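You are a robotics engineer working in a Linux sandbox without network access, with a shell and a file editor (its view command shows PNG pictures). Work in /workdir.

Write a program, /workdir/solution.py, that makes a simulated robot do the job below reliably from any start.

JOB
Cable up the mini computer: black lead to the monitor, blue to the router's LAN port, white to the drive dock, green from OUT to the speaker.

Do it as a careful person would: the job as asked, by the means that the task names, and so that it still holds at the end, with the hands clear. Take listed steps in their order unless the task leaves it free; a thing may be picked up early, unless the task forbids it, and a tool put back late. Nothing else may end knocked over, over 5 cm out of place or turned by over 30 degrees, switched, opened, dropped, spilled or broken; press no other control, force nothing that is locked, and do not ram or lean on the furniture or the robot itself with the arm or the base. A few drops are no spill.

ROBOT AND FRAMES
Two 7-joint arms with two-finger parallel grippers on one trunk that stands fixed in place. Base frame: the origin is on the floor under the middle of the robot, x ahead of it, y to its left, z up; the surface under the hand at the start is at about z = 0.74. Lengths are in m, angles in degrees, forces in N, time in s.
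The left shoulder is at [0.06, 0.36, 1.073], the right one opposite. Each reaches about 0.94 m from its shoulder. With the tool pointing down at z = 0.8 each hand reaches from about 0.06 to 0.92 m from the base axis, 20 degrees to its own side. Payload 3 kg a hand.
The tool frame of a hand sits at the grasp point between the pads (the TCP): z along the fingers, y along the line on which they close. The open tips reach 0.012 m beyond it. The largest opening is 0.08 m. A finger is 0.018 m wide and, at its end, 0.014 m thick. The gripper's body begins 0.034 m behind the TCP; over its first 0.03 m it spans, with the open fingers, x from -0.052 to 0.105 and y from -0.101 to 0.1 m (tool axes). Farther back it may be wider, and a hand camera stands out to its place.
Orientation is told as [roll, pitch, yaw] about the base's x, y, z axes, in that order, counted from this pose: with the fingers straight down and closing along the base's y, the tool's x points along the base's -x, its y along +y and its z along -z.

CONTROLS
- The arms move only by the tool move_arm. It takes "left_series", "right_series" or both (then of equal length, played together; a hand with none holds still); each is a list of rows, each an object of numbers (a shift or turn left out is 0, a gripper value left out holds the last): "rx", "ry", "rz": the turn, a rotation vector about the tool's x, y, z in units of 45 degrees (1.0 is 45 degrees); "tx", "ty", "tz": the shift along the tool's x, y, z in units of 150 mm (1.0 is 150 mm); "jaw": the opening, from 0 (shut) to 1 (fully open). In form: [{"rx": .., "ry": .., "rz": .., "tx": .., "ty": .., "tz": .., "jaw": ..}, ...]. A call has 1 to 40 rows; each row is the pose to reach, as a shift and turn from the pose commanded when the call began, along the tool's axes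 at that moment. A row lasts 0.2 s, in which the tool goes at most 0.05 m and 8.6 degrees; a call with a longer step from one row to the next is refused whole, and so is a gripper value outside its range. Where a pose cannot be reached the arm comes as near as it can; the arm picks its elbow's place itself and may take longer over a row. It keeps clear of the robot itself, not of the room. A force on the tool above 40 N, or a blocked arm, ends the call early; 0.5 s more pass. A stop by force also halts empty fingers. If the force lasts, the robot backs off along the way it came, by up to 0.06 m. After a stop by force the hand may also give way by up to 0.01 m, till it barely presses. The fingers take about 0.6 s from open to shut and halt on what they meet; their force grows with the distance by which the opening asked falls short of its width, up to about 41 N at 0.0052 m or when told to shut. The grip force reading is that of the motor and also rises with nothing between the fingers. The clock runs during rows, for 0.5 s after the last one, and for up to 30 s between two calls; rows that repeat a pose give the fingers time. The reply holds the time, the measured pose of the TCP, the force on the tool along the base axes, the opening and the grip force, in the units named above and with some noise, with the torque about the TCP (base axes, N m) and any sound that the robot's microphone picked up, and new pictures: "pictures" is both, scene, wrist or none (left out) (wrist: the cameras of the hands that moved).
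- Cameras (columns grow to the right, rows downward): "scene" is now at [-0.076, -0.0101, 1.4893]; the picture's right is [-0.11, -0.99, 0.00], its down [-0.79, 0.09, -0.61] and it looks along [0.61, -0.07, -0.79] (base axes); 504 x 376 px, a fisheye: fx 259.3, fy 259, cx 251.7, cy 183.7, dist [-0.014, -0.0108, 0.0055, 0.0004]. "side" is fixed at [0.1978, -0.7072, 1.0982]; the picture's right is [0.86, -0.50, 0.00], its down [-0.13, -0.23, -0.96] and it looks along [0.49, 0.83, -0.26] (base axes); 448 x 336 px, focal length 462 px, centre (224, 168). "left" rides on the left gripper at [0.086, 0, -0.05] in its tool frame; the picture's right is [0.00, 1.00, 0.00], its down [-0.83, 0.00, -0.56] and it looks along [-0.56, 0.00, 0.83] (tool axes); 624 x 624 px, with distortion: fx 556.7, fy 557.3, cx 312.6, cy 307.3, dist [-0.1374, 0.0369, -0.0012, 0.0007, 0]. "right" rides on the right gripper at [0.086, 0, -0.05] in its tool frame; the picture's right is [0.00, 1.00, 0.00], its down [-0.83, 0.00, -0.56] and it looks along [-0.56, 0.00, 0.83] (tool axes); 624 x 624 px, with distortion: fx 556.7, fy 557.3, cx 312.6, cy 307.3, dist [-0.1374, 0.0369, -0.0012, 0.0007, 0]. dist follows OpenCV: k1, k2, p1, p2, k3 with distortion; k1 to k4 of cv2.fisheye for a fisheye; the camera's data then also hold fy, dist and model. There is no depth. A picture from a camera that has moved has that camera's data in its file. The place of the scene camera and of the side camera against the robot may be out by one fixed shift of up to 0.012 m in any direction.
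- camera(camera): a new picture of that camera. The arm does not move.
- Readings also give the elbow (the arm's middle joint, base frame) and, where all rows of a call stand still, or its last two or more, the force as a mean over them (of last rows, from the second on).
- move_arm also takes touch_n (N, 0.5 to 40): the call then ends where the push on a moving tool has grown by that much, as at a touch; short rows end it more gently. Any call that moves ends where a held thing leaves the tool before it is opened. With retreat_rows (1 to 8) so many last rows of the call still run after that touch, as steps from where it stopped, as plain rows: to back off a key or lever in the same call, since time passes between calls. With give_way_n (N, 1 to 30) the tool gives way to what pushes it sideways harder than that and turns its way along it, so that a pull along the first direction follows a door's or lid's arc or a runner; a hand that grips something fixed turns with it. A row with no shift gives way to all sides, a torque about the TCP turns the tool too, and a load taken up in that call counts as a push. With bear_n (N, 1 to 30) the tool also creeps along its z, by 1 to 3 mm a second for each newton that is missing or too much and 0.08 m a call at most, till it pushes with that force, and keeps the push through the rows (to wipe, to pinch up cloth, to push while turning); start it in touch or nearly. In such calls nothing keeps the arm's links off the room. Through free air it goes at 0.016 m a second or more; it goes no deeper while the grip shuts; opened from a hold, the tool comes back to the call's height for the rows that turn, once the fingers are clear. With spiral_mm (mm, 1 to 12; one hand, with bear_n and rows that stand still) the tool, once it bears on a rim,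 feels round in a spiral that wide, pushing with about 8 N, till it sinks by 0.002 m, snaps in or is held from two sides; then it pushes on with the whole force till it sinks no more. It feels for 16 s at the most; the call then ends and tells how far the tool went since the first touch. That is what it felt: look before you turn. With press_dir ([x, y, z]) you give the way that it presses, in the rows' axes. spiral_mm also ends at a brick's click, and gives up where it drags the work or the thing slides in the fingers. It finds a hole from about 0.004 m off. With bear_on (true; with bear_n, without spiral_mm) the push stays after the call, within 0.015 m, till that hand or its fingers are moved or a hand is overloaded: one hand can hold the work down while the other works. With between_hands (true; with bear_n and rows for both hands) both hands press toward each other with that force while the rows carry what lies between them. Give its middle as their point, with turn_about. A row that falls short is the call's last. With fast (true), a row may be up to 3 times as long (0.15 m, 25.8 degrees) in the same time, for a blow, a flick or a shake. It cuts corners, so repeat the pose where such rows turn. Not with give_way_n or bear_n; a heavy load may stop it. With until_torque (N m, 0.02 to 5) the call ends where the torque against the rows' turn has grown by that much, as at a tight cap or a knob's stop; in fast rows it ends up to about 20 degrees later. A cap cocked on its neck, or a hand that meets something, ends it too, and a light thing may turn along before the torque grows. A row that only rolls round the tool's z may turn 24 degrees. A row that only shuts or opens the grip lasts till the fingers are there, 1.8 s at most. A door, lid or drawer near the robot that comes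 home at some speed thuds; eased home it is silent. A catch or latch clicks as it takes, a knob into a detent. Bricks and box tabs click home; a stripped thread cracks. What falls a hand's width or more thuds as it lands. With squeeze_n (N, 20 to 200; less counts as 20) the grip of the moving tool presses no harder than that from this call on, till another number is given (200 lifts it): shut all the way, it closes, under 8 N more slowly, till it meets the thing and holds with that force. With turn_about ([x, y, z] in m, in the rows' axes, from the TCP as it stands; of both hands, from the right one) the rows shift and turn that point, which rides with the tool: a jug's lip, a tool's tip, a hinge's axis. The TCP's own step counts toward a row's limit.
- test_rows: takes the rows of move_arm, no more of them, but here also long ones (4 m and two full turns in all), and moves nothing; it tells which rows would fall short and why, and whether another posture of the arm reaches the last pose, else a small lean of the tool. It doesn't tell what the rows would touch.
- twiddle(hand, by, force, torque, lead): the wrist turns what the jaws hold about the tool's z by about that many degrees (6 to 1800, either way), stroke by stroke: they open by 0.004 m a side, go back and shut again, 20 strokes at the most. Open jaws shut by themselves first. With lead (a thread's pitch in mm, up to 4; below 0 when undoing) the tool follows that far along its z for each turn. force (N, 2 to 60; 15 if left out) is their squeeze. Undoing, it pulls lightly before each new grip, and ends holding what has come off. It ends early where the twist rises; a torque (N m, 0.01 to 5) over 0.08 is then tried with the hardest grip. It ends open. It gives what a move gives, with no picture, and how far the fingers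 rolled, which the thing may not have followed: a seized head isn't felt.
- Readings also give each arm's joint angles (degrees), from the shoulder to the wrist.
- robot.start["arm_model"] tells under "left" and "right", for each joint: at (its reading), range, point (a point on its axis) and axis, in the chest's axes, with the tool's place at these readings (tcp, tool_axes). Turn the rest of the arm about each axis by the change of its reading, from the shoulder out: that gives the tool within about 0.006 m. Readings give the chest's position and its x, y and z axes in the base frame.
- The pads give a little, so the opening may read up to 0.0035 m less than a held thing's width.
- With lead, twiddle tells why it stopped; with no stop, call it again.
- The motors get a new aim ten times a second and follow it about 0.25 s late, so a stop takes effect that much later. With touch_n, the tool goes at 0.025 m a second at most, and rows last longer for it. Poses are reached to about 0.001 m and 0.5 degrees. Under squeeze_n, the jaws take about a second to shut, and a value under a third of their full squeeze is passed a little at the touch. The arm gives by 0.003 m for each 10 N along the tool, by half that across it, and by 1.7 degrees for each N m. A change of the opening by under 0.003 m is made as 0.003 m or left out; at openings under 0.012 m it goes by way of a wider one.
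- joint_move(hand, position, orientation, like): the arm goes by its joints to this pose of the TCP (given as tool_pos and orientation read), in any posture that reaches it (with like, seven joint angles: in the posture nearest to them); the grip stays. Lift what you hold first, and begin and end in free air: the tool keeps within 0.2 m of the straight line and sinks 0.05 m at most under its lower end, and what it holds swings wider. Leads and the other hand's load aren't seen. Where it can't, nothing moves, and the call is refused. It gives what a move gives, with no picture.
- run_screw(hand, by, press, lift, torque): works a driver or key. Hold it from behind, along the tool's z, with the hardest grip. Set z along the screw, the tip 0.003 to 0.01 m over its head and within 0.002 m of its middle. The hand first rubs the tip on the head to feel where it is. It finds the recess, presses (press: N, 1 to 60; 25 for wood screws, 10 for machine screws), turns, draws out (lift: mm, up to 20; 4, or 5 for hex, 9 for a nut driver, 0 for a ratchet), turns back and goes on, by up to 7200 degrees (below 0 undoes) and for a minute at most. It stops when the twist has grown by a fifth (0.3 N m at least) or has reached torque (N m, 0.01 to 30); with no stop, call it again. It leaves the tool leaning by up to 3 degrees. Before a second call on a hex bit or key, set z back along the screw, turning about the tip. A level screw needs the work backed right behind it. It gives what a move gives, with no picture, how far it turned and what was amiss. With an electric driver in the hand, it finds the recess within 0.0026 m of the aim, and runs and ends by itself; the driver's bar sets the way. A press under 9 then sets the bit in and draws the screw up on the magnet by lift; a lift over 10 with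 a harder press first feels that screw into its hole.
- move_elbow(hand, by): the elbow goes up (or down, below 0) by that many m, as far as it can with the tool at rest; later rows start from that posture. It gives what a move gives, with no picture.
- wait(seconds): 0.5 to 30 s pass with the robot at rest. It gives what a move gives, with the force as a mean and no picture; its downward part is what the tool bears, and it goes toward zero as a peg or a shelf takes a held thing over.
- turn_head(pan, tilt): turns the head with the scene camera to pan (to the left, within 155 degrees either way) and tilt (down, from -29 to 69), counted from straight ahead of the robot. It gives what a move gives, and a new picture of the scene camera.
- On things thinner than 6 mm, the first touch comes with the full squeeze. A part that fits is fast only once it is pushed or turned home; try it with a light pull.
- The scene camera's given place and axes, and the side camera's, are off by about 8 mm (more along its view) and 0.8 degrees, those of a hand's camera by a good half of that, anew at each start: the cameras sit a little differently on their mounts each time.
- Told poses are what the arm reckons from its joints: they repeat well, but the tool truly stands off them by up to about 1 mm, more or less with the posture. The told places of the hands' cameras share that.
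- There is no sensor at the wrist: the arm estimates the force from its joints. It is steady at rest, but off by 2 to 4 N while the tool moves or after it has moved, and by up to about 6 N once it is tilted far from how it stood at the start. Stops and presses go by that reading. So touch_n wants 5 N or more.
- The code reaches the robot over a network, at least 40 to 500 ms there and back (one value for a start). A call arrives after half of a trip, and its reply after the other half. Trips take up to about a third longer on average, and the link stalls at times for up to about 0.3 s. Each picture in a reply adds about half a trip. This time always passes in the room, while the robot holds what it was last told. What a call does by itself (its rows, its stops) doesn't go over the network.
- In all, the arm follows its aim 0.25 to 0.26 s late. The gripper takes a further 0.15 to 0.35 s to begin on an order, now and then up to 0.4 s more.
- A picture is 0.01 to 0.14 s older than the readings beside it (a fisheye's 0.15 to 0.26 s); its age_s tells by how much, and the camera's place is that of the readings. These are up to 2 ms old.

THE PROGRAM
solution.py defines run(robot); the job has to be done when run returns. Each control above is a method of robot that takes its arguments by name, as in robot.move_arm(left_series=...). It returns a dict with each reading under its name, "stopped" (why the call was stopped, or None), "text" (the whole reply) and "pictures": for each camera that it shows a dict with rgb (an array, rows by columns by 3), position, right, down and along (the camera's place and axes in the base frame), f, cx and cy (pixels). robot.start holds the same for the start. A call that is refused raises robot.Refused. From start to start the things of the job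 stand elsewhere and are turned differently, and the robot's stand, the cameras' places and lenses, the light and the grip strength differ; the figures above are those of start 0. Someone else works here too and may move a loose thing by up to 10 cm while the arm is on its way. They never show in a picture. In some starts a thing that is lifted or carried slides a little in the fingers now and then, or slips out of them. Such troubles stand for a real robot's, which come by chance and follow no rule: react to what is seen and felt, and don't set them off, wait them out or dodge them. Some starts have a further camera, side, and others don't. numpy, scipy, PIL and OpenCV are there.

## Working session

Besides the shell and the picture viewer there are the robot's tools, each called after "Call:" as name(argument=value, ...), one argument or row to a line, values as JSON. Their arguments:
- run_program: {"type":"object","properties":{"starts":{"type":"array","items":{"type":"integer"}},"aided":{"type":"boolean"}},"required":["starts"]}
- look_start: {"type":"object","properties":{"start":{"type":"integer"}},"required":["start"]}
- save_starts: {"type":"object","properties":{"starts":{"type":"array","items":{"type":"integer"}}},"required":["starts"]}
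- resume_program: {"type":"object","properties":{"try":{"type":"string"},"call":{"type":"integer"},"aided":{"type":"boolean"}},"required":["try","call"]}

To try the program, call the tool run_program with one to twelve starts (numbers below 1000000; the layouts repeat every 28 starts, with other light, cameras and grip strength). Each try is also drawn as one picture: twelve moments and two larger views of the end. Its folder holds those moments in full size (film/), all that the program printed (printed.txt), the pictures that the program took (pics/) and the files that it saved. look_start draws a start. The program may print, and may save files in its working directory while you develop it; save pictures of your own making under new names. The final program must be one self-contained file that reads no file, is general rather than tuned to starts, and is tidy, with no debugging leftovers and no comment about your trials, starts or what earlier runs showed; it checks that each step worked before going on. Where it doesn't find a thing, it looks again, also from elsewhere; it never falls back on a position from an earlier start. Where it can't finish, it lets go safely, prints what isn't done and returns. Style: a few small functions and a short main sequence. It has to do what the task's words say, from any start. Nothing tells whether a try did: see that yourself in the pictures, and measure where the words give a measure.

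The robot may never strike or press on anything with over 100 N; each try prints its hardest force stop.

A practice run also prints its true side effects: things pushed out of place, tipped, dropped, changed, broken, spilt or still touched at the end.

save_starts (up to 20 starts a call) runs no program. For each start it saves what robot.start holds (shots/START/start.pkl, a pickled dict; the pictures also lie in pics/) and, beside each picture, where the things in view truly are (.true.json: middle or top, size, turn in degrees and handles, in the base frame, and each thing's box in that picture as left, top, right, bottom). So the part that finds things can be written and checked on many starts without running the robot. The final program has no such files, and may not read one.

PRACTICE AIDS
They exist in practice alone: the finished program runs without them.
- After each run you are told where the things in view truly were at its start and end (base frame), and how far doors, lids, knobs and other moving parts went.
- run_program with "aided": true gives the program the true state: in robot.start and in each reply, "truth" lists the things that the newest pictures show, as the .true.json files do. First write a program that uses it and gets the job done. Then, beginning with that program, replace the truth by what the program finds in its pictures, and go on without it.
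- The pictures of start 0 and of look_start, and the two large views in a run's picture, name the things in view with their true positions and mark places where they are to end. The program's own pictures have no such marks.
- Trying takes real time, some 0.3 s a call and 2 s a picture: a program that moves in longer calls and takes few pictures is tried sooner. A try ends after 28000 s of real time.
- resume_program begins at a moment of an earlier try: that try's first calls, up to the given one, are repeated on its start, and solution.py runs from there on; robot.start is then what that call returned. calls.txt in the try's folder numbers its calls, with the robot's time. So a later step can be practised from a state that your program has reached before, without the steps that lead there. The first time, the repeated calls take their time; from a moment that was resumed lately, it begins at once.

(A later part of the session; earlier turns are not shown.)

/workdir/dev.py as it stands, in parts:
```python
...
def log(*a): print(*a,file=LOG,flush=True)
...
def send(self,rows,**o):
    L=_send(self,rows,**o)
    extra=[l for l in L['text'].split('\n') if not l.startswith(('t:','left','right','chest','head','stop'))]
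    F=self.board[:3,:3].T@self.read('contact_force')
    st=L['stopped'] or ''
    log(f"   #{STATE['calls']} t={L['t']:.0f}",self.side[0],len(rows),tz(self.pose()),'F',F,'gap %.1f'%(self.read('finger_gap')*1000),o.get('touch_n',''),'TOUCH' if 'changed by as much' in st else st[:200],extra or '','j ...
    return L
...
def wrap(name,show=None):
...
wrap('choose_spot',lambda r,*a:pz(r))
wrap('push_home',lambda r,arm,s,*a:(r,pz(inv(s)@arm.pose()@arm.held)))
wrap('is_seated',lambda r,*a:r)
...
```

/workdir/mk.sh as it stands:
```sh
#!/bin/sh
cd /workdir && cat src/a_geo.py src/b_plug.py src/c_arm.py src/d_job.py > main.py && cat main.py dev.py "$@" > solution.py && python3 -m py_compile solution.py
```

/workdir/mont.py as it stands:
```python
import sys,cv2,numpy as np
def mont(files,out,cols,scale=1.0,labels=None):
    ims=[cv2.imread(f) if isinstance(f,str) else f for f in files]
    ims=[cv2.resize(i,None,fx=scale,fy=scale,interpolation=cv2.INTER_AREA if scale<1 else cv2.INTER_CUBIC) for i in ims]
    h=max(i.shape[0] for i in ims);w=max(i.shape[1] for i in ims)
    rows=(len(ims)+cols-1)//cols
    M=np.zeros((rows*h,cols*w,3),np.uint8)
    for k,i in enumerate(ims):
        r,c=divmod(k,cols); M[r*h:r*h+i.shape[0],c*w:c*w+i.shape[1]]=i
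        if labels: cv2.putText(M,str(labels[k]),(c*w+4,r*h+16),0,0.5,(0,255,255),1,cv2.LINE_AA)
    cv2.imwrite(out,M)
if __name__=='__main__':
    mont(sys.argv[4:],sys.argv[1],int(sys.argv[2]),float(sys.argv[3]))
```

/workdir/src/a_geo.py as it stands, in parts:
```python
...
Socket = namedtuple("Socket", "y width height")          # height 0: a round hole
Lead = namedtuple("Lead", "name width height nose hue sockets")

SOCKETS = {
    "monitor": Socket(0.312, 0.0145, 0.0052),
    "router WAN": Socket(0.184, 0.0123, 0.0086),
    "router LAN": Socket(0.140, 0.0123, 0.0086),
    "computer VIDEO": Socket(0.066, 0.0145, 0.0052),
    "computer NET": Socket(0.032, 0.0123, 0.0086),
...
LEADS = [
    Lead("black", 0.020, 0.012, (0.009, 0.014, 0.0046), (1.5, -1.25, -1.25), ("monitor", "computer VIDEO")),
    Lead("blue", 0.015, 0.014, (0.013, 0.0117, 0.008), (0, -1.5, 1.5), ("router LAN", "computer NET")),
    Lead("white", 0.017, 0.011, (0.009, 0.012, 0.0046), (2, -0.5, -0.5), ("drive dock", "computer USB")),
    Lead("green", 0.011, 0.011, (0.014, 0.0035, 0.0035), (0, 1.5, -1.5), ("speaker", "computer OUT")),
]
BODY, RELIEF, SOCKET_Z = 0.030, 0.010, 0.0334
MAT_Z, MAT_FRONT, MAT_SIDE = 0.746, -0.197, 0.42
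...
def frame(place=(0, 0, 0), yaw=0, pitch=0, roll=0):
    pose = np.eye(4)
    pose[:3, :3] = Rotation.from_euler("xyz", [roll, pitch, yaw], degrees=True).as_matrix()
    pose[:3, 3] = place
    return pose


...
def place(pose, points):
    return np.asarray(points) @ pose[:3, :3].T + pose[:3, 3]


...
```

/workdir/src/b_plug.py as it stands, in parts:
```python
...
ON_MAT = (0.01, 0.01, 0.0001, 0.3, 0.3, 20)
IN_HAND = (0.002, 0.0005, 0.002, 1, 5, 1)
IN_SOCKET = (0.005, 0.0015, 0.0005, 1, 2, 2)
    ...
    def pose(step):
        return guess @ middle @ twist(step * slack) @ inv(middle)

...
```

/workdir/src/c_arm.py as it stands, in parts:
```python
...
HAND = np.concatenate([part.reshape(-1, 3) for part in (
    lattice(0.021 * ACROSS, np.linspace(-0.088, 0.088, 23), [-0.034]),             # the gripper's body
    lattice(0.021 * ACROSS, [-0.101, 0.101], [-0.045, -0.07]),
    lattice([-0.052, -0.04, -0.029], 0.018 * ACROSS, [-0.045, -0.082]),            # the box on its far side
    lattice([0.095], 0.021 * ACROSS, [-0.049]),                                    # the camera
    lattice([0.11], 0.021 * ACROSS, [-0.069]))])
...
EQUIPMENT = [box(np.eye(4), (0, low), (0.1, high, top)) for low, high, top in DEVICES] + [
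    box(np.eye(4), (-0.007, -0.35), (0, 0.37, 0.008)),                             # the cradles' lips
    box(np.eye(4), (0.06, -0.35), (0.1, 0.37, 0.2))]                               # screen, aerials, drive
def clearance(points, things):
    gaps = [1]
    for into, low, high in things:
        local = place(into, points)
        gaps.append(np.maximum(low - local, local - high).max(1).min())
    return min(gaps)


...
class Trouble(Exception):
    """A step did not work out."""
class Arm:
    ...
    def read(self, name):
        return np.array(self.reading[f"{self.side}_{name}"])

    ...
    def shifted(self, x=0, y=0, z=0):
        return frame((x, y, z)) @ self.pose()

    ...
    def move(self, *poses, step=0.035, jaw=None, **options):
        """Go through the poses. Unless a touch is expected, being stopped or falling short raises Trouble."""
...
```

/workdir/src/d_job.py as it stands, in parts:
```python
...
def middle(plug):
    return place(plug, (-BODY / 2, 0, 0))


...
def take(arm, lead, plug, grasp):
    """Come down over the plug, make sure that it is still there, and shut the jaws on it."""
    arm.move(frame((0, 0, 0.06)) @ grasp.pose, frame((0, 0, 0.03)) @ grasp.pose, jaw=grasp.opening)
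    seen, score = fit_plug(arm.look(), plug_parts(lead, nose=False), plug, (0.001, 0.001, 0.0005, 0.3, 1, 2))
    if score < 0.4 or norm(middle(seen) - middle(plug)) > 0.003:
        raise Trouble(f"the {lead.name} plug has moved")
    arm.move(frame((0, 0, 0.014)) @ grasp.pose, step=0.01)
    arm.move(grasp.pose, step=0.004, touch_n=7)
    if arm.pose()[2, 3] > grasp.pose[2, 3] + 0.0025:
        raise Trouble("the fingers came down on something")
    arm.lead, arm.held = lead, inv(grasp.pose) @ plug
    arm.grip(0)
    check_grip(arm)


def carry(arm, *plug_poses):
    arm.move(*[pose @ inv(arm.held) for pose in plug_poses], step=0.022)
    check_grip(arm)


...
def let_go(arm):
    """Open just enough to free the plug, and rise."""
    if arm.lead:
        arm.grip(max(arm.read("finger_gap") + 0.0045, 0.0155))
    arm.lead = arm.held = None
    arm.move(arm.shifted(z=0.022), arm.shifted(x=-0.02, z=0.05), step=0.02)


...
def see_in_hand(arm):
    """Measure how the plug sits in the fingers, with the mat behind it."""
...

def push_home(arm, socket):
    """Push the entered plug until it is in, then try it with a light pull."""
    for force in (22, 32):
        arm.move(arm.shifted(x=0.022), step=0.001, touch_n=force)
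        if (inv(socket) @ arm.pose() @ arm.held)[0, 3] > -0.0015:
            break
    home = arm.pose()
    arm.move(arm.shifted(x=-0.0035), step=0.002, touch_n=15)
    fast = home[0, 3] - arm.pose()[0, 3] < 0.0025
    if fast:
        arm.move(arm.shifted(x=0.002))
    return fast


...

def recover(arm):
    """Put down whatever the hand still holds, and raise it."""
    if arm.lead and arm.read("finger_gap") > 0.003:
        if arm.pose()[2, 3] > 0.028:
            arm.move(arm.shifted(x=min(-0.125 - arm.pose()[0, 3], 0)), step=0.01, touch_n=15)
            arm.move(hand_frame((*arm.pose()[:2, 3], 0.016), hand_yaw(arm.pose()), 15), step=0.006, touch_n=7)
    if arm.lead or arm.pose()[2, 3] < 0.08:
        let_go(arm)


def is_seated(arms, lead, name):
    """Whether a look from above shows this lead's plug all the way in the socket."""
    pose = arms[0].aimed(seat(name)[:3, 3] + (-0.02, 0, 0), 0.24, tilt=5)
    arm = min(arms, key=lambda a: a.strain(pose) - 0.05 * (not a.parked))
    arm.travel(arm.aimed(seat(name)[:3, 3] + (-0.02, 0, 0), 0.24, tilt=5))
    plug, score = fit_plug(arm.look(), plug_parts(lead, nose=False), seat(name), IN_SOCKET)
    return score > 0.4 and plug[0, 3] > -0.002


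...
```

```bash
cd /workdir && grep -v "^   #" runs/011_start0/log.txt | cut -c1-250
```

```text
  = find_board ('(760.0 16.0 746.0 | 0.0 0.0 -1.5)', 0.72)
> calibrate right
  = find_board ('(736.0 -4.0 746.0 | 0.0 0.0 -2.0)', 0.5)
  = adjust_camera ('(-3.7 1.7 4.0 | -0.7 -0.4 0.2)', '(8.8 -3.5 0.2 | 0.0 0.0 0.1)', '(744.7 -7.8 746.2 | 0.0 0.0 -1.9)', 36)
> calibrate left
  = find_board ('(744.0 -4.0 746.0 | 0.0 0.0 -1.5)', 0.51)
  = adjust_camera ('(1.7 1.7 0.9 | -0.0 -0.3 -0.2)', '(1.1 -3.4 0.5 | 0.0 0.0 -0.4)', '(745.1 -7.4 746.5 | 0.0 0.0 -1.9)', 40)
> connect black monitor
  survey #32 [('black', -100.6, 84.9, -88), ('black', -58.5, 85.1, -88), ('blue', -176.6, 86.5, -89), ('blue', -134.5, 86.6, -89), ('white', -176.4, -85.2, 90), ('white', -134.4, -85.1, 90), ('green', -100.5, -85.6, 90), ('green', -58.6, -85.4, 90)]
  = choose_grasp left firm cost 26.5 (-101.4 90.4 17.2 | 4.1 -15.0 -89.0) open 25.3 strain 0.77
  = choose_grasp left loose cost 20.1 (-60.7 85.0 18.3 | 12.0 0.0 -88.0) open 26.0 strain 0.82
  survey #34 [('black', -100.7, 85.6, -90), ('black', -58.7, 85.4, -89), ('blue', -176.2, 85.8, -91), ('blue', -134.6, 86.4, -91), ('white', -134.5, -87.2, 90), ('green', -100.4, -85.9, 90)]
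  = choose_grasp left firm cost 16.4 (-101.6 91.1 17.4 | 5.2 -14.9 -91.0) open 23.4 strain 0.77
> take left black
  fit last #36 change (2.7 -0.1 -1.3 | -0.1 -1.0 -0.4) score 0.88
!! take #36 the black plug has moved
> recover left
> recover right
  survey #39 [('black', -100.4, 85.0, -88), ('black', -58.3, 85.1, -88), ('blue', -176.4, 86.5, -89), ('blue', -134.2, 86.7, -89), ('white', -176.1, -85.1, 89), ('white', -134.2, -85.0, 90), ('green', -100.4, -85.3, 90), ('green', -58.5, -85.2, 90)]
  = choose_grasp left firm cost 29.5 (-101.4 93.4 17.2 | 4.1 -15.0 -89.1) open 25.3 strain 0.77
  = choose_grasp left loose cost 21.9 (-60.3 79.0 18.7 | 12.0 0.0 -88.0) open 29.0 strain 0.82
  survey #41 [('black', -100.4, 85.3, -90), ('black', -58.5, 85.5, -89), ('blue', -176.1, 85.7, -91), ('blue', -134.5, 86.3, -91), ('white', -134.5, -87.4, 90), ('green', -100.2, -86.0, 90)]
  = choose_grasp left firm cost 16.2 (-101.3 90.9 17.4 | 5.2 -14.9 -91.0) open 23.4 strain 0.77
> take left black
  fit last #43 change (2.7 -0.3 -1.5 | 0.1 -0.8 -0.4) score 0.89
!! take #43 the black plug has moved
> recover left
> recover right
  survey #46 [('black', -100.6, 84.9, -88), ('black', -58.6, 84.9, -88), ('blue', -176.5, 86.4, -89), ('blue', -134.4, 86.5, -89), ('white', -176.4, -85.3, 90), ('white', -134.4, -85.2, 90), ('green', -100.6, -85.5, 90), ('green', -58.8, -85.4, 90)]
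  = choose_grasp left firm cost 26.6 (-101.4 90.3 17.2 | 4.1 -15.0 -89.1) open 25.3 strain 0.77
  = choose_grasp left loose cost 20.1 (-60.8 84.8 18.3 | 12.0 0.0 -88.3) open 26.0 strain 0.82
  survey #48 [('black', -100.6, 85.4, -90), ('black', -58.6, 85.4, -89), ('blue', -176.2, 85.9, -91), ('blue', -134.4, 86.4, -91), ('white', -134.4, -87.0, 90), ('green', -100.3, -85.7, 90)]
  = choose_grasp left firm cost 16.4 (-101.4 91.0 17.4 | 5.2 -14.9 -91.2) open 23.4 strain 0.77
> take left black
  fit last #50 change (2.6 -0.4 -1.1 | -0.1 -1.0 -0.2) score 0.91
> insert left monitor
  fit hand #56 change (2.3 0.4 -0.2 | 1.8 -1.5 0.6) score 0.60
  = see_socket ('monitor', '(0.2 -0.0 0.1 | 0.0 0.0 0.0)')
  = push_home (np.True_, '(0.5 1.3 0.5 | -0.2 -0.0 -0.1)')
  fit seat #81 change (8.7 2.4 -1.6 | 0.1 5.7 1.2) score 0.44
  = is_seated True
> connect black computer VIDEO
  survey #83 [('black', -66.4, 86.4, -46), ('blue', -176.4, 86.4, -89), ('blue', -134.4, 86.6, -89), ('white', -176.4, -85.1, 89), ('white', -134.5, -85.0, 90), ('green', -100.7, -85.4, 90), ('green', -58.9, -85.5, 90)]
  = choose_grasp left firm cost 3.7 (-72.8 92.0 17.3 | 4.1 -15.0 -46.7) open 28.3 strain 0.79
  survey #85 [('black', -66.3, 86.2, -47), ('blue', -176.2, 86.3, -91), ('blue', -134.3, 86.8, -90), ('green', -100.4, -85.5, 90), ('green', -58.7, -84.8, -89)]
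  = choose_grasp left firm cost 3.9 (-71.0 89.8 18.0 | 6.2 -14.9 -49.0) open 28.5 strain 0.79
> take left black
  fit last #87 change (2.2 -0.3 -1.4 | -0.0 -0.4 -0.0) score 0.91
> insert left computer VIDEO
  fit hand #93 change (2.4 0.1 -0.2 | 1.2 -0.6 -0.1) score 0.93
  = see_socket ('computer VIDEO', '(-0.7 0.0 0.0 | 0.0 0.0 0.0)')
  = push_home (np.True_, '(1.8 0.0 -0.4 | -0.2 0.1 -0.2)')
  fit seat #109 change (0.2 -0.1 -1.0 | 0.1 1.8 -0.2) score 0.78
  = is_seated True
> connect blue router LAN
  survey #111 [('blue', -176.5, 86.1, -89), ('blue', -134.4, 86.2, -89), ('white', -176.5, -85.8, 90), ('white', -134.5, -85.7, 90), ('green', -100.6, -85.9, 90), ('green', -58.7, -86.0, 90)]
  = choose_grasp left firm cost 11.8 (-176.6 90.8 15.4 | -0.0 -15.0 -88.9) open 20.0 strain 0.69
  = choose_grasp left firm cost 1.5 (-134.5 90.9 15.4 | 0.0 -15.0 -88.6) open 23.0 strain 0.75
  survey #113 [('blue', -176.2, 85.8, -91), ('blue', -134.3, 86.2, -90), ('white', -134.7, -87.6, 89), ('green', -100.3, -87.3, 90)]
  = choose_grasp left firm cost 1.5 (-134.3 91.0 15.4 | 0.0 -15.0 -90.5) open 23.0 strain 0.75
> take left blue
  fit last #115 change (2.2 -0.1 -0.8 | -0.1 -0.7 0.2) score 0.99
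> insert left router LAN
  fit hand #121 change (0.4 0.3 -0.4 | -0.2 0.1 0.3) score 0.87
  = see_socket ('router LAN', '(0.1 0.1 0.1 | 0.0 0.0 0.0)')
  = push_home (np.True_, '(-1.5 0.6 0.3 | -0.0 -0.0 0.2)')
  fit seat #137 change (-0.3 0.6 -0.1 | 0.1 0.0 0.0) score 0.93
  = is_seated True
> connect blue computer NET
  survey #139 [('blue', -179.9, 81.8, -66), ('white', -176.3, -85.6, 90), ('white', -134.4, -85.4, 90), ('green', -100.5, -85.9, 90), ('green', -58.7, -85.8, 90)]
  = choose_grasp left firm cost 19.1 (-180.6 83.3 15.4 | 0.0 -15.0 -65.7) open 20.0 strain 0.67
  survey #141 [('blue', -179.8, 82.2, -67), ('white', -134.5, -86.7, 90), ('green', -100.2, -86.6, 91)]
  = choose_grasp left firm cost 21.6 (-180.5 83.8 15.4 | 0.0 -15.0 -66.9) open 18.0 strain 0.67
> take left blue
  fit last #143 change (2.2 0.0 -0.6 | -0.1 -0.2 0.2) score 0.94
> insert left computer NET
  fit hand #149 change (0.9 0.1 -0.3 | -0.6 -0.2 -0.1) score 0.93
  = see_socket ('computer NET', '(0.5 0.0 -0.0 | 0.0 0.0 0.0)')
  = push_home (np.True_, '(-1.1 0.3 0.2 | -0.2 -0.2 -0.0)')
  fit seat #165 change (-0.1 -0.2 0.6 | -0.1 -1.2 0.1) score 0.88
  = is_seated True
> connect white drive dock
  survey #168 [('white', -176.7, -85.3, 89), ('white', -134.8, -85.2, 89), ('green', -100.9, -85.5, 90), ('green', -58.9, -86.0, 90)]
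  = choose_grasp right firm cost 11.8 (-176.8 -90.5 15.4 | 0.0 -15.0 89.4) open 22.0 strain 0.68
  = choose_grasp right firm cost 1.8 (-134.8 -90.4 15.4 | -0.0 -15.0 89.3) open 22.0 strain 0.73
  survey #170 [('white', -176.0, -85.9, 90), ('white', -134.1, -86.1, 90), ('green', -100.1, -85.7, 89), ('green', -58.4, -85.7, 90)]
  = choose_grasp right firm cost 1.8 (-134.2 -91.2 15.3 | -0.0 -15.0 89.8) open 22.0 strain 0.73
> take right white
  fit last #172 change (0.8 0.1 -0.4 | 0.0 -0.4 0.0) score 1.00
> insert right drive dock
  fit hand #178 change (0.4 0.1 -0.7 | 0.9 0.0 0.3) score 1.00
  = see_socket ('drive dock', '(1.4 0.2 -0.3 | 0.0 0.0 0.0)')
!! insert #199 the white plug did not go into the drive dock
> recover left
> recover right
  survey #205 [('white', -179.5, -80.9, 72), ('white', -119.7, -161.9, -11), ('green', -100.9, -85.5, 89), ('green', -58.9, -85.3, 90)]
  = choose_grasp right firm cost 21.1 (-180.1 -83.0 15.4 | -0.0 -15.0 71.9) open 20.0 strain 0.66
  = choose_grasp right firm cost 1.5 (-124.7 -160.9 15.4 | -0.0 -15.0 -10.7) open 25.0 strain 0.68
  survey #207 [('white', -179.3, -81.3, 72), ('white', -119.1, -161.9, -11), ('green', -100.6, -85.4, 90), ('green', -58.7, -85.3, 90)]
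  = choose_grasp right firm cost 1.5 (-124.1 -160.9 15.3 | 0.0 -15.0 -10.5) open 25.0 strain 0.68
> take right white
  fit last #209 change (0.1 0.1 0.5 | 0.1 0.1 0.0) score 1.00
> insert right drive dock
  fit hand #215 change (0.1 -0.1 0.1 | -0.0 -0.1 -0.1) score 1.00
  = see_socket ('drive dock', '(0.3 0.2 0.1 | 0.0 0.0 0.0)')
  = push_home (np.True_, '(-0.5 -0.1 0.0 | 0.2 -0.2 0.1)')
  fit seat #231 change (-0.2 -0.0 0.5 | 0.0 -0.2 -0.2) score 1.00
  = is_seated True
> connect white computer USB
  survey #233 [('white', -179.2, -81.3, 72), ('green', -100.4, -85.8, 90), ('green', -58.4, -85.5, 90)]
  = choose_grasp right firm cost 21.7 (-179.9 -83.3 15.4 | 0.0 -15.0 72.1) open 20.0 strain 0.66
  survey #235 [('white', -179.4, -81.6, 72), ('green', -100.4, -85.3, 90), ('green', -58.4, -85.3, 89)]
  = choose_grasp right firm cost 25.6 (-180.0 -83.6 15.3 | 0.0 -15.0 72.4) open 20.0 strain 0.66
> take right white
  fit last #237 change (0.4 -0.0 -0.5 | 0.0 -0.1 0.0) score 1.00
> insert right computer USB
  fit hand #243 change (0.5 0.1 -0.6 | -0.2 -0.5 0.3) score 1.00
  = see_socket ('computer USB', '(0.8 0.2 -0.1 | 0.0 0.0 0.0)')
  = push_home (np.True_, '(-0.5 0.1 0.4 | 0.1 0.0 0.0)')
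  fit seat #262 change (0.1 -0.2 0.1 | 0.0 0.4 -0.3) score 1.00
  = is_seated True
> connect green speaker
  survey #264 [('green', -100.6, -85.3, 90), ('green', -58.7, -85.3, 90)]
  = choose_grasp right firm cost 2.8 (-101.7 -99.6 18.4 | -5.8 -29.9 92.4) open 19.4 strain 0.74
  = choose_grasp right loose cost 19.4 (-60.9 -92.3 17.7 | -12.0 0.0 89.7) open 20.0 strain 0.80
  survey #266 [('green', -100.2, -85.9, 90), ('green', -58.3, -85.8, 89)]
  = choose_grasp right firm cost 3.0 (-101.4 -100.4 18.7 | -6.9 -29.8 93.3) open 19.5 strain 0.73
> take right green
  fit last #268 change (1.7 0.1 -0.8 | -0.0 0.1 0.3) score 1.00
> insert right speaker
  fit hand #274 change (0.6 0.1 -1.1 | -0.7 0.0 0.9) score 0.72
  = see_socket ('speaker', '(0.7 0.3 -0.2 | 0.0 0.0 0.0)')
  = push_home (np.True_, '(0.7 0.4 0.3 | 0.2 -0.1 0.2)')
  fit seat #290 change (1.3 -0.0 0.5 | 0.0 -1.2 -1.1) score 0.74
  = is_seated True
> connect green computer OUT
  survey #292 [('green', -58.9, -85.4, 85)]
  = choose_grasp right loose cost 20.1 (-61.1 -85.2 17.7 | -12.0 0.0 84.8) open 20.0 strain 0.81
  survey #294 [('green', -58.4, -85.7, 85)]
  = choose_grasp right loose cost 20.3 (-61.1 -92.5 17.7 | -12.0 0.0 85.0) open 20.0 strain 0.80
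> take right green
  fit last #296 change (1.3 -0.2 -1.3 | -0.5 -0.0 -0.1) score 1.00
  = choose_spot (-90.0 -115.7 5.5 | 0.0 0.0 0.0)
> lay_down right
  survey #306 [('green', -100.4, -111.7, 9)]
  = choose_grasp right firm cost 1.7 (-105.4 -112.5 15.4 | -0.0 -15.0 9.1) open 19.0 strain 0.72
  survey #308 [('green', -99.3, -111.6, 9)]
  = choose_grasp right firm cost 1.7 (-104.3 -112.5 15.4 | -0.0 -15.0 9.4) open 19.0 strain 0.72
> take right green
  fit last #310 change (-1.2 -0.0 0.9 | -0.1 1.9 0.4) score 0.60
> insert right computer OUT
  fit hand #316 change (-2.2 -0.2 0.6 | 1.2 2.4 -0.2) score 0.94
  = see_socket ('computer OUT', '(1.0 -0.2 -0.1 | 0.0 0.0 0.0)')
  = push_home (np.True_, '(-2.3 0.1 0.3 | 0.3 0.1 -0.3)')
  fit seat #333 change (0.5 0.2 -0.4 | 0.0 1.0 0.4) score 0.95
  = is_seated True
END real 943 s
```

```bash
cd /workdir && awk '/fit hand #178/{p=1} /survey #205/{p=0} p' runs/011_start0/log.txt | cut -c1-170; awk '/fit hand #56/{p=1} /fit seat #81/{p=0} p' runs/011_start0/log.txt | cut -c1-170; cd runs/011_start0; python3 ../../mont.py ../../v/a.png 4 0.85 last_036.jpg last_087.jpg last_115.jpg last_310.jpg hand_056.jpg hand_093.jpg hand_274.jpg hand_316.jpg seat_081.jpg seat_109.jpg seat_290.jpg seat_333.jpg
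```

```text
  fit hand #178 change (0.4 0.1 -0.7 | 0.9 0.0 0.3) score 1.00
   #179 t=276 r 11 (-106.0 -165.4 59.4 | -1.0 -15.2 -0.6) F [-0.7 -0.   0.5] gap 15.8    j [  8   8 122  54]
   #180 t=277 r 3 (-84.8 -194.9 77.2 | -0.1 -28.2 0.2) F [-0.5 -0.2  0.5] gap 15.8    j [ 25 -17 123  74]
   #182 t=278 r 4 (-84.9 -135.1 77.5 | 0.4 -28.2 -0.1) F [-0.6  1.2 -0.2] gap 15.8    j [ 28 -13 119  75]
  = see_socket ('drive dock', '(1.4 0.2 -0.3 | 0.0 0.0 0.0)')
   #184 t=280 r 4 (-43.1 -165.5 43.3 | -1.1 -15.0 0.1) F [-0.4  0.4  1.4] gap 15.8    j [  5  10 108  46]
   #185 t=281 r 2 (-36.0 -164.1 43.8 | -0.6 -15.5 -0.0) F [ 0.1  0.1 -0.1] gap 15.8    j [  5  11 107  46]
   #186 t=282 r 2 (-31.1 -164.8 43.5 | -1.1 -15.5 -0.3) F [-0.5 -0.3  0.1] gap 15.8    j [  5  10 106  46]
   #187 t=283 r 11 (-29.2 -164.8 44.1 | -1.1 -15.5 -0.4) F [-1.3 -0.6  1.1] gap 15.8 8 TOUCH  j [  5  10 105  46]
   #188 t=284 r 2 (-34.3 -164.4 44.1 | -1.1 -15.0 0.1) F [ 0.8 -1.   1. ] gap 15.8    j [  5  11 106  45]
   #189 t=285 r 2 (-31.6 -165.0 45.2 | -0.6 -15.6 -0.0) F [-0.1 -0.3  0.8] gap 15.8    j [  5  11 106  45]
   #190 t=287 r 11 (-26.7 -164.3 44.3 | -0.7 -15.3 0.1) F [-2.  -0.6 -1. ] gap 15.8 8 TOUCH  j [  4  11 105  44]
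   #191 t=288 r 2 (-33.8 -164.8 43.3 | -0.7 -15.4 0.1) F [ 1.2 -0.8 -1. ] gap 15.8    j [  5  11 106  45]
   #192 t=289 r 2 (-31.2 -164.3 41.5 | -1.0 -15.2 -0.2) F [ 0.2 -0.1 -1. ] gap 15.8    j [  5  10 106  45]
   #193 t=290 r 11 (-28.7 -164.8 41.4 | -1.0 -15.3 -0.2) F [-0.7 -0.5 -1.7] gap 15.8 8 TOUCH  j [  5  10 105  45]
   #194 t=291 r 2 (-34.1 -163.4 43.9 | -1.0 -15.3 -0.2) F [ 0.7 -0.4 -2.6] gap 15.8    j [  5  10 106  46]
   #195 t=292 r 2 (-31.7 -163.6 43.5 | -0.5 -15.3 0.1) F [ 0.3 -0.1 -1.5] gap 15.8    j [  5  11 106  44]
   #196 t=294 r 11 (-28.9 -162.5 42.8 | -0.5 -15.3 0.1) F [ 0.1 -0.5 -1.7] gap 15.8 8 TOUCH  j [  5  11 105  44]
   #197 t=295 r 2 (-33.8 -166.4 44.3 | -1.0 -15.8 -0.2) F [ 0.6  0.5 -1.5] gap 15.8    j [  6  10 107  46]
   #198 t=296 r 2 (-31.7 -166.6 44.1 | -1.0 -15.3 0.3) F [-0.5  1.  -1.5] gap 15.8    j [  5  10 106  44]
   #199 t=297 r 11 (-28.4 -165.5 44.1 | -0.9 -15.3 0.3) F [-0.1 -0.2  2.3] gap 15.8 8 TOUCH  j [  5  11 105  44]
!! insert #199 the white plug did not go into the drive dock
> recover left
> recover right
   #200 t=302 r 11 (-124.7 -165.5 44.4 | -1.0 -15.3 0.2) F [ 0.9  0.5 -0.2] gap 15.8 15   j [ 12   4 124  55]
   #201 t=304 r 6 (-125.2 -165.0 16.2 | 0.2 -14.8 -0.1) F [0.2 0.6 1.9] gap 15.8 7   j [ 12   3 123  56]
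   #202 t=305 r 3 (-124.9 -165.3 15.3 | 0.2 -14.8 -0.1) F [ 0.5 -0.4  0.7] gap 20.2    j [ 12   3 123  56]
   #203 t=307 r 5 (-145.4 -165.2 65.4 | 0.2 -14.8 -0.0) F [-0.3  0.5 -2.8] gap 20.2    j [ 10   6 130  54]
   #204 t=309 r 10 (-210.6 -73.8 256.4 | -0.2 4.8 -0.2) F [ 0.8  1.  -0.6] gap 29.9    j [  3  28 119  34]
  fit hand #56 change (2.3 0.4 -0.2 | 1.8 -1.5 0.6) score 0.60
   #57 t=93 l 17 (-109.5 311.0 60.2 | 3.2 -14.1 -1.0) F [ 0.3  0.2 -1.2] gap 19.1    j [ -8  10 125  32]
   #58 t=94 l 4 (-84.5 342.7 77.7 | -0.2 -28.0 -0.1) F [-0.3 -0.4 -1.6] gap 19.1    j [ -1  -4 126  39]
   #60 t=96 l 4 (-85.2 281.1 77.0 | 0.2 -28.0 -0.4) F [ 0.9 -0.5 -0.5] gap 19.1    j [ 13 -12 126  44]
  = see_socket ('monitor', '(0.2 -0.0 0.1 | 0.0 0.0 0.0)')
   #62 t=97 l 4 (-46.9 311.8 45.2 | 3.4 -13.8 -1.3) F [ 0.7 -0.5 -1.6] gap 19.1    j [-10  13 111  29]
   #63 t=98 l 2 (-38.8 311.0 45.9 | 3.4 -14.2 -1.3) F [ 0.1  0.2 -1. ] gap 19.1    j [-10  13 110  28]
   #64 t=99 l 2 (-33.7 311.6 46.0 | 3.5 -13.7 -1.8) F [ 0.2  0.6 -0.4] gap 19.1    j [-10  14 108  27]
   #65 t=101 l 10 (-30.5 311.2 46.1 | 3.5 -13.7 -1.8) F [ 0.4  0.9 -0.3] gap 19.1 8 TOUCH  j [-10  14 107  27]
   #66 t=102 l 2 (-37.6 311.7 46.9 | 2.9 -14.2 -1.2) F [ 0.2 -0.6 -0.5] gap 19.1    j [-10  14 109  28]
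   #67 t=102 l 2 (-34.2 311.6 47.0 | 3.5 -13.8 -1.6) F [-0.8 -0.7 -1.2] gap 19.1    j [-10  14 108  27]
   #68 t=104 l 11 (-29.7 311.3 46.3 | 3.5 -13.8 -1.7) F [-1.5 -1.1 -0.8] gap 19.1 8 TOUCH  j [-10  14 107  27]
   #69 t=105 l 2 (-37.1 310.9 45.3 | 3.4 -14.3 -1.6) F [ 0.9 -0.3  0. ] gap 19.1    j [ -9  13 109  28]
   #70 t=106 l 2 (-34.9 311.9 44.2 | 2.9 -13.8 -1.5) F [ 0.3 -0.1 -0.5] gap 19.1    j [-10  14 108  27]
   #71 t=108 l 11 (-30.2 311.6 43.8 | 3.4 -13.8 -1.1) F [-0.4 -0.4 -0.8] gap 19.1 8 TOUCH  j [ -9  13 107  28]
   #72 t=109 l 2 (-36.9 312.1 45.7 | 3.4 -14.0 -1.6) F [ 1.4  0.1 -0.7] gap 19.1    j [-10  13 109  27]
   #73 t=110 l 2 (-34.6 313.3 45.8 | 3.4 -13.9 -1.6) F [ 1.3 -0.2 -0.3] gap 19.1    j [-10  13 109  27]
   #74 t=112 l 11 (-28.3 312.4 46.3 | 3.4 -13.9 -1.7) F [-1.8 -2.1 -0.8] gap 19.1 8 TOUCH  j [-10  14 107  26]
   #75 t=116 l 24 (-21.2 311.9 46.1 | 3.3 -13.5 -1.5) F [-1.6 -1.9 -1. ] gap 19.1 22 TOUCH ['heard: snap'] j [-10  14 105  26]
   #76 t=117 l 3 (-22.0 312.7 46.1 | 3.1 -14.1 -1.5) F [ 7.  -2.2 -3.9] gap 19.1 15   j [-10  14 106  26]
   #77 t=118 l 2 (-21.9 312.8 46.2 | 3.1 -14.0 -1.6) F [ 0.6 -2.8 -2.5] gap 19.1    j [-10  14 106  26]
  = push_home (np.True_, '(0.5 1.3 0.5 | -0.2 -0.0 -0.1)')
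   #78 t=120 l 3 (-21.9 313.9 46.9 | 3.1 -14.0 -1.6) F [ 0.8 -0.5 -0.2] gap 24.1    j [-10  14 106  26]
   #79 t=121 l 5 (-41.8 313.3 96.7 | 3.1 -14.0 -1.6) F [ 0.2 -0.3 -1. ] gap 24.1    j [-12  17 112  24]
   #80 t=123 l 6 (-82.8 310.7 176.8 | 0.2 -5.1 0.0) F [ 1.3  0.6 -0.8] gap 24.1    j [-20  26 116  14]
```

View /workdir/v/a.png

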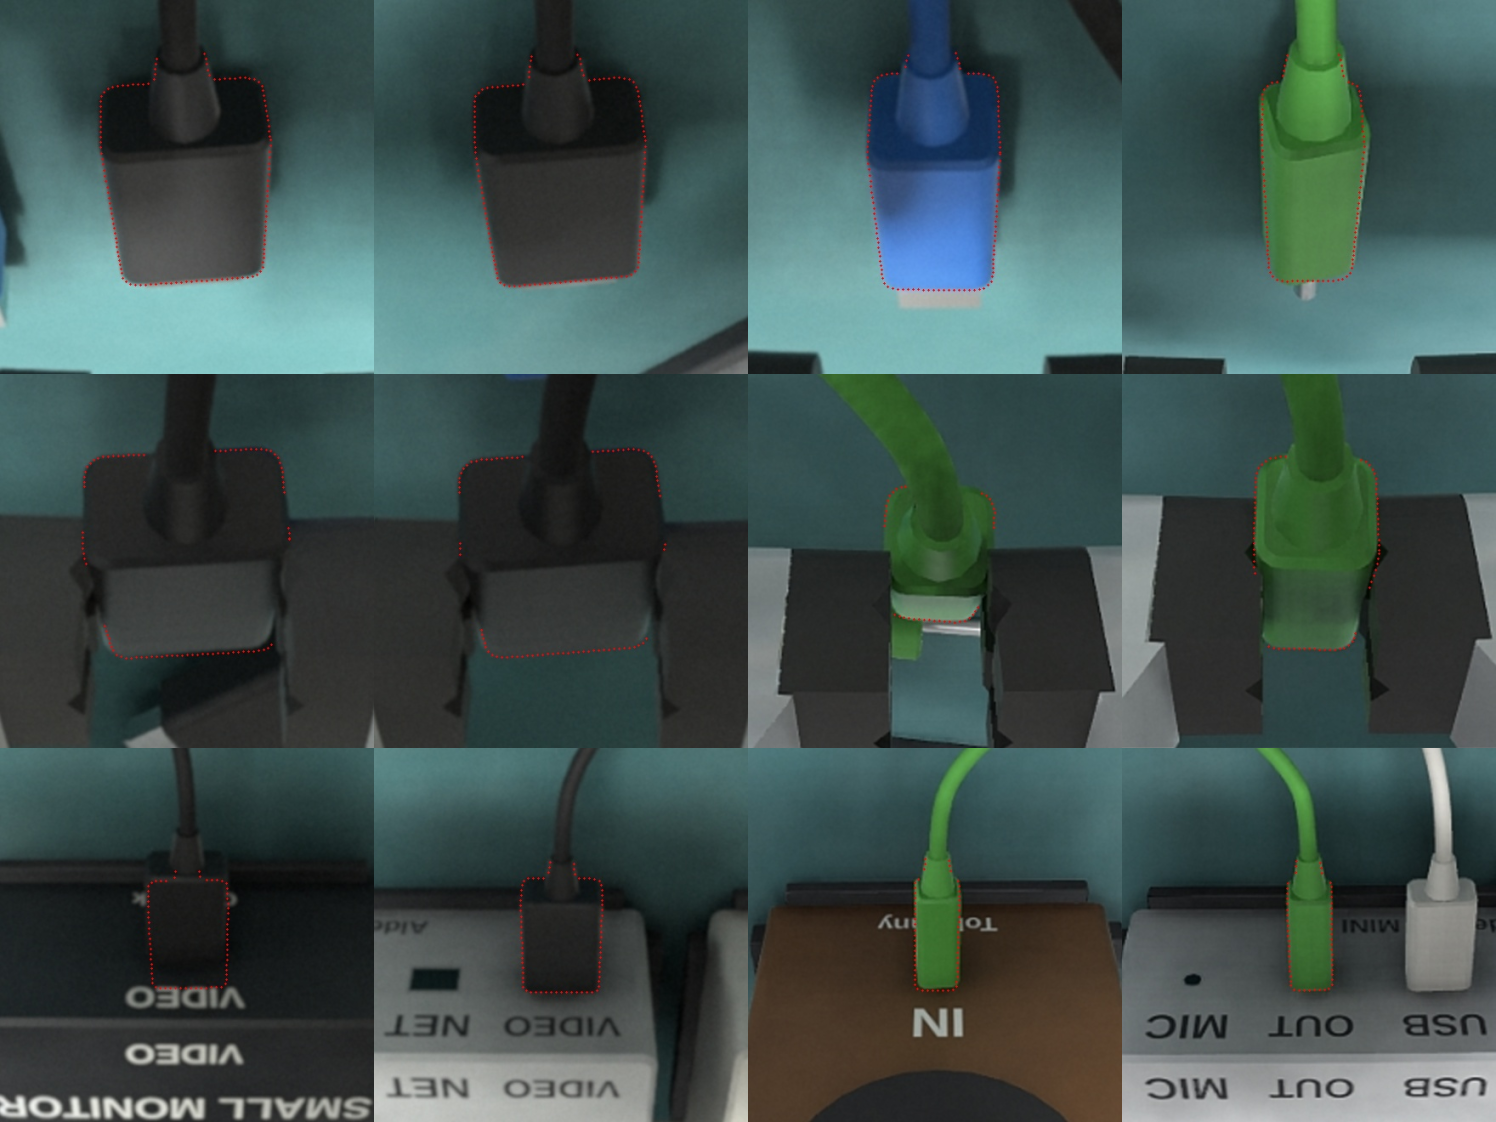

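```bash
cd /workdir && python3 - <<'EOF'
def sub(f,a,b):
    s=open(f).read(); assert a in s,(f,a); open(f,'w').write(s.replace(a,b))
sub('src/a_geo.py','0.010, 0.0334','0.010, 0.034')
sub('src/b_plug.py','IN_HAND = (0.002, 0.0005, 0.002, 1, 5, 1)','IN_HAND = (0.0015, 0.0003, 0.002, 3, 5, 0.3)')
sub('src/d_job.py','''    if score < 0.4 or norm(middle(seen) - middle(plug)) > 0.003:''','''    if score < 0.4 or (abs(place(inv(plug), middle(seen))[:2] + (BODY / 2, 0)) > (0.005, 0.0015)).any():''')
s=open('src/d_job.py').read()
i=s.index('def push_home');j=s.index('def recover')
s=s[:i]+'''def is_fast(arm, socket):
    """Whether the held plug is all the way in and stays there under a light pull."""
    home = arm.pose()
    if (inv(socket) @ home @ arm.held)[0, 3] < -0.004:
        return False
    arm.move(arm.shifted(x=-0.0035), step=0.002, touch_n=15)
    if home[0, 3] - arm.pose()[0, 3] > 0.0025:
        return False
    arm.move(arm.shifted(x=0.002))
    return True


def insert(arm, name):
    """Bring the held plug to the socket and push it in; if it meets the rim, feel for the hole."""
    see_in_hand(arm)
    y = (arm.pose() @ arm.held)[1, 3]
    carry(arm, frame((-0.095, y, 0.045)), frame((-0.085, SOCKETS[name].y, 0.048)))
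    socket, nose = see_socket(arm, name), arm.lead.nose[0]
    if clearance(place(socket @ inv(arm.held), HAND), EQUIPMENT) < 0.001:
        raise Trouble("the hand would touch the device")
    for gap in (0.015, 0.007, 0.003):
        carry(arm, socket @ frame((-nose - gap, 0, 0)))
    arm.move(arm.shifted(x=nose + 0.016), step=0.0015, touch_n=arm.lead.push)
    if not is_fast(arm, socket):
        arm.send([{}] * 3, bear_n=30, spiral_mm=3, press_dir=arm.pose()[0, :3].tolist())
        if not is_fast(arm, socket):
            raise Trouble(f"the {arm.lead.name} plug did not go into the {name}")
    let_go(arm)


'''+s[j:]
s=s.replace("0.24, tilt=5)","0.24, tilt=-10)")
open('src/d_job.py','w').write(s)
sub('src/a_geo.py','nose hue sockets"','nose hue push sockets"')
sub('src/a_geo.py','(1.5, -1.25, -1.25), (','(1.5, -1.25, -1.25), 28, (')
sub('src/a_geo.py','(0, -1.5, 1.5), (','(0, -1.5, 1.5), 22, (')
sub('src/a_geo.py','(2, -0.5, -0.5), (','(2, -0.5, -0.5), 22, (')
sub('src/a_geo.py','(0, 1.5, -1.5), (','(0, 1.5, -1.5), 22, (')
sub('dev.py',"wrap('push_home'","wrap('is_fast'")
EOF
cat > x2.py <<'EOF'
OFF=iter([(0,0.0025,0),(0,0,0.0012),(0,0,0.0025),(0,0,-0.0012),(0,-0.0018,-0.0018),(0,0.001,0.001),(0,0.002,0.002),(0,0,-0.002)]+[(0,0,0)]*50)
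_ss=see_socket
def see_socket(arm,name):
    o=next(OFF); log('OFFSET',o)
    return _ss(arm,name)@frame(o)
EOF
./mk.sh x2.py
```

```text
(no output)
```

Call:
run_program(
  starts=[3,13],
  aided=true,
)

```text
start 3: the program crashed; ended at 14 s after 10 calls; force stops 0; side effects: none; picture: runs/012_start3/film.png
truly, at the start (base frame, m): black lead middle [0.731, 0.407, 0.749]; black plug middle [0.752, 0.263, 0.752], turned 180.0 degrees; black plug middle [0.71, 0.263, 0.752], turned 180.0 degrees; blue lead middle [0.655, 0.407, 0.749]; blue plug middle [0.676, 0.261, 0.753], turned 180.0 degrees; blue plug middle [0.634, 0.261, 0.753], turned 180.0 degrees; white lead middle [0.654, -0.043, 0.748]; white plug middle [0.676, 0.102, 0.751], turned 0.0 degrees; white plug middle [0.634, 0.102, 0.751], turned 0.0 degrees; green lead middle [0.73, -0.043, 0.748]; green plug middle [0.752, 0.104, 0.751], turned 0.0 degrees; green plug middle [0.71, 0.104, 0.751], turned 0.0 degrees; door lever middle [0.389, 0.722, 1.021], turned to -0.0 degrees (shut 0.0, open 40.0)
truly, at the end (base frame, m): black lead middle [0.731, 0.407, 0.749]; black plug middle [0.752, 0.263, 0.752], turned 180.0 degrees; black plug middle [0.71, 0.263, 0.752], turned 180.0 degrees; blue lead middle [0.655, 0.407, 0.749]; blue plug middle [0.676, 0.261, 0.753], turned 180.0 degrees; blue plug middle [0.634, 0.261, 0.753], turned 180.0 degrees; white lead middle [0.654, -0.043, 0.748]; white plug middle [0.676, 0.102, 0.751], turned 0.0 degrees; white plug middle [0.634, 0.102, 0.751], turned 0.0 degrees; green lead middle [0.73, -0.043, 0.748]; green plug middle [0.752, 0.104, 0.751], turned 0.0 degrees; green plug middle [0.71, 0.104, 0.751], turned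 0.0 degrees; teal job board middle [0.773, 0.182, 0.766], turned -90.0 degrees; mini computer middle [0.861, 0.182, 0.777], turned -90.0 degrees; drive dock middle [0.861, 0.017, 0.807], turned -90.0 degrees; router middle [0.861, 0.344, 0.816], turned -90.0 degrees
truly, parts that move: door lever turns from 0 (shut) to 40 (open) degrees: -0 at the start, -0 to -0 on the way, -0 at the end
Traceback (most recent call last):
  File "solution.py", line 828, in run
    try: _run(Spy(robot))
         ~~~~^^^^^^^^^^^^
  File "solution.py", line 744, in run
    calibrate(right)
    ~~~~~~~~~^^^^^^^
  File "solution.py", line 810, in g
    try: r=f(*a,**k)
           ~^^^^^^^^
  File "solution.py", line 482, in calibrate
    arm.move(arm.aimed((0, y * arm.sign, SOCKET_Z + 0.008), distance, yaw, tilt, roll * arm.sign))
    ~~~~~~~~^^^^^^^^^^^^^^^^^^^^^^^^^^^^^^^^^^^^^^^^^^^^^^^^^^^^^^^^^^^^^^^^^^^^^^^^^^^^^^^^^^^^^^
  File "solution.py", line 431, in move
    raise Trouble(f"the {self.side} arm did not get there ({reply['stopped'] or 'out of reach'})")
<run_path>.Trouble: the right arm did not get there (out of reach)

start 13: the program crashed; ended at 14 s after 10 calls; force stops 0; side effects: none; picture: runs/012_start13/film.png
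truly, at the start (base frame, m): black lead middle [0.725, 0.398, 0.749]; black plug middle [0.73, 0.252, 0.752], turned 174.0 degrees; black plug middle [0.688, 0.257, 0.752], turned 174.0 degrees; blue lead middle [0.649, 0.406, 0.749]; blue plug middle [0.654, 0.258, 0.753], turned 174.0 degrees; blue plug middle [0.613, 0.263, 0.753], turned 174.0 degrees; white lead middle [0.601, -0.041, 0.748]; white plug middle [0.637, 0.1, 0.751], turned -6.0 degrees; white plug middle [0.595, 0.105, 0.751], turned -6.0 degrees; green lead middle [0.676, -0.049, 0.748]; green plug middle [0.713, 0.095, 0.751], turned -6.0 degrees; green plug middle [0.671, 0.099, 0.751], turned -6.0 degrees; teal job board middle [0.742, 0.17, 0.766], turned -96.0 degrees; router middle [0.847, 0.321, 0.816], turned -96.0 degrees; door lever middle [0.389, 0.722, 1.021], turned to -0.0 degrees (shut 0.0, open 40.0); mini computer middle [0.83, 0.16, 0.777], turned -96.0 degrees
truly, at the end (base frame, m): black lead middle [0.725, 0.398, 0.749]; black plug middle [0.73, 0.252, 0.752], turned 174.0 degrees; black plug middle [0.688, 0.257, 0.752], turned 174.0 degrees; blue lead middle [0.649, 0.406, 0.749]; blue plug middle [0.654, 0.258, 0.753], turned 174.0 degrees; blue plug middle [0.613, 0.263, 0.753], turned 174.0 degrees; white lead middle [0.601, -0.041, 0.748]; white plug middle [0.637, 0.1, 0.751], turned -6.0 degrees; white plug middle [0.595, 0.105, 0.751], turned -6.0 degrees; green lead middle [0.676, -0.049, 0.748]; green plug middle [0.713, 0.095, 0.751], turned -6.0 degrees; green plug middle [0.671, 0.099, 0.751], turned -6.0 degrees; teal job board middle [0.742, 0.17, 0.766], turned -96.0 degrees; mini computer middle [0.83, 0.16, 0.777], turned -96.0 degrees; drive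 dock middle [0.812, -0.004, 0.807], turned -96.0 degrees; router middle [0.847, 0.321, 0.816], turned -96.0 degrees
truly, parts that move: door lever turns from 0 (shut) to 40 (open) degrees: -0 at the start, -0 to -0 on the way, -0 at the end
Traceback (most recent call last):
  File "solution.py", line 828, in run
    try: _run(Spy(robot))
         ~~~~^^^^^^^^^^^^
  File "solution.py", line 744, in run
    calibrate(right)
    ~~~~~~~~~^^^^^^^
  File "solution.py", line 810, in g
    try: r=f(*a,**k)
           ~^^^^^^^^
  File "solution.py", line 482, in calibrate
    arm.move(arm.aimed((0, y * arm.sign, SOCKET_Z + 0.008), distance, yaw, tilt, roll * arm.sign))
    ~~~~~~~~^^^^^^^^^^^^^^^^^^^^^^^^^^^^^^^^^^^^^^^^^^^^^^^^^^^^^^^^^^^^^^^^^^^^^^^^^^^^^^^^^^^^^^
  File "solution.py", line 431, in move
    raise Trouble(f"the {self.side} arm did not get there ({reply['stopped'] or 'out of reach'})")
<run_path>.Trouble: the right arm did not get there (out of reach)
```

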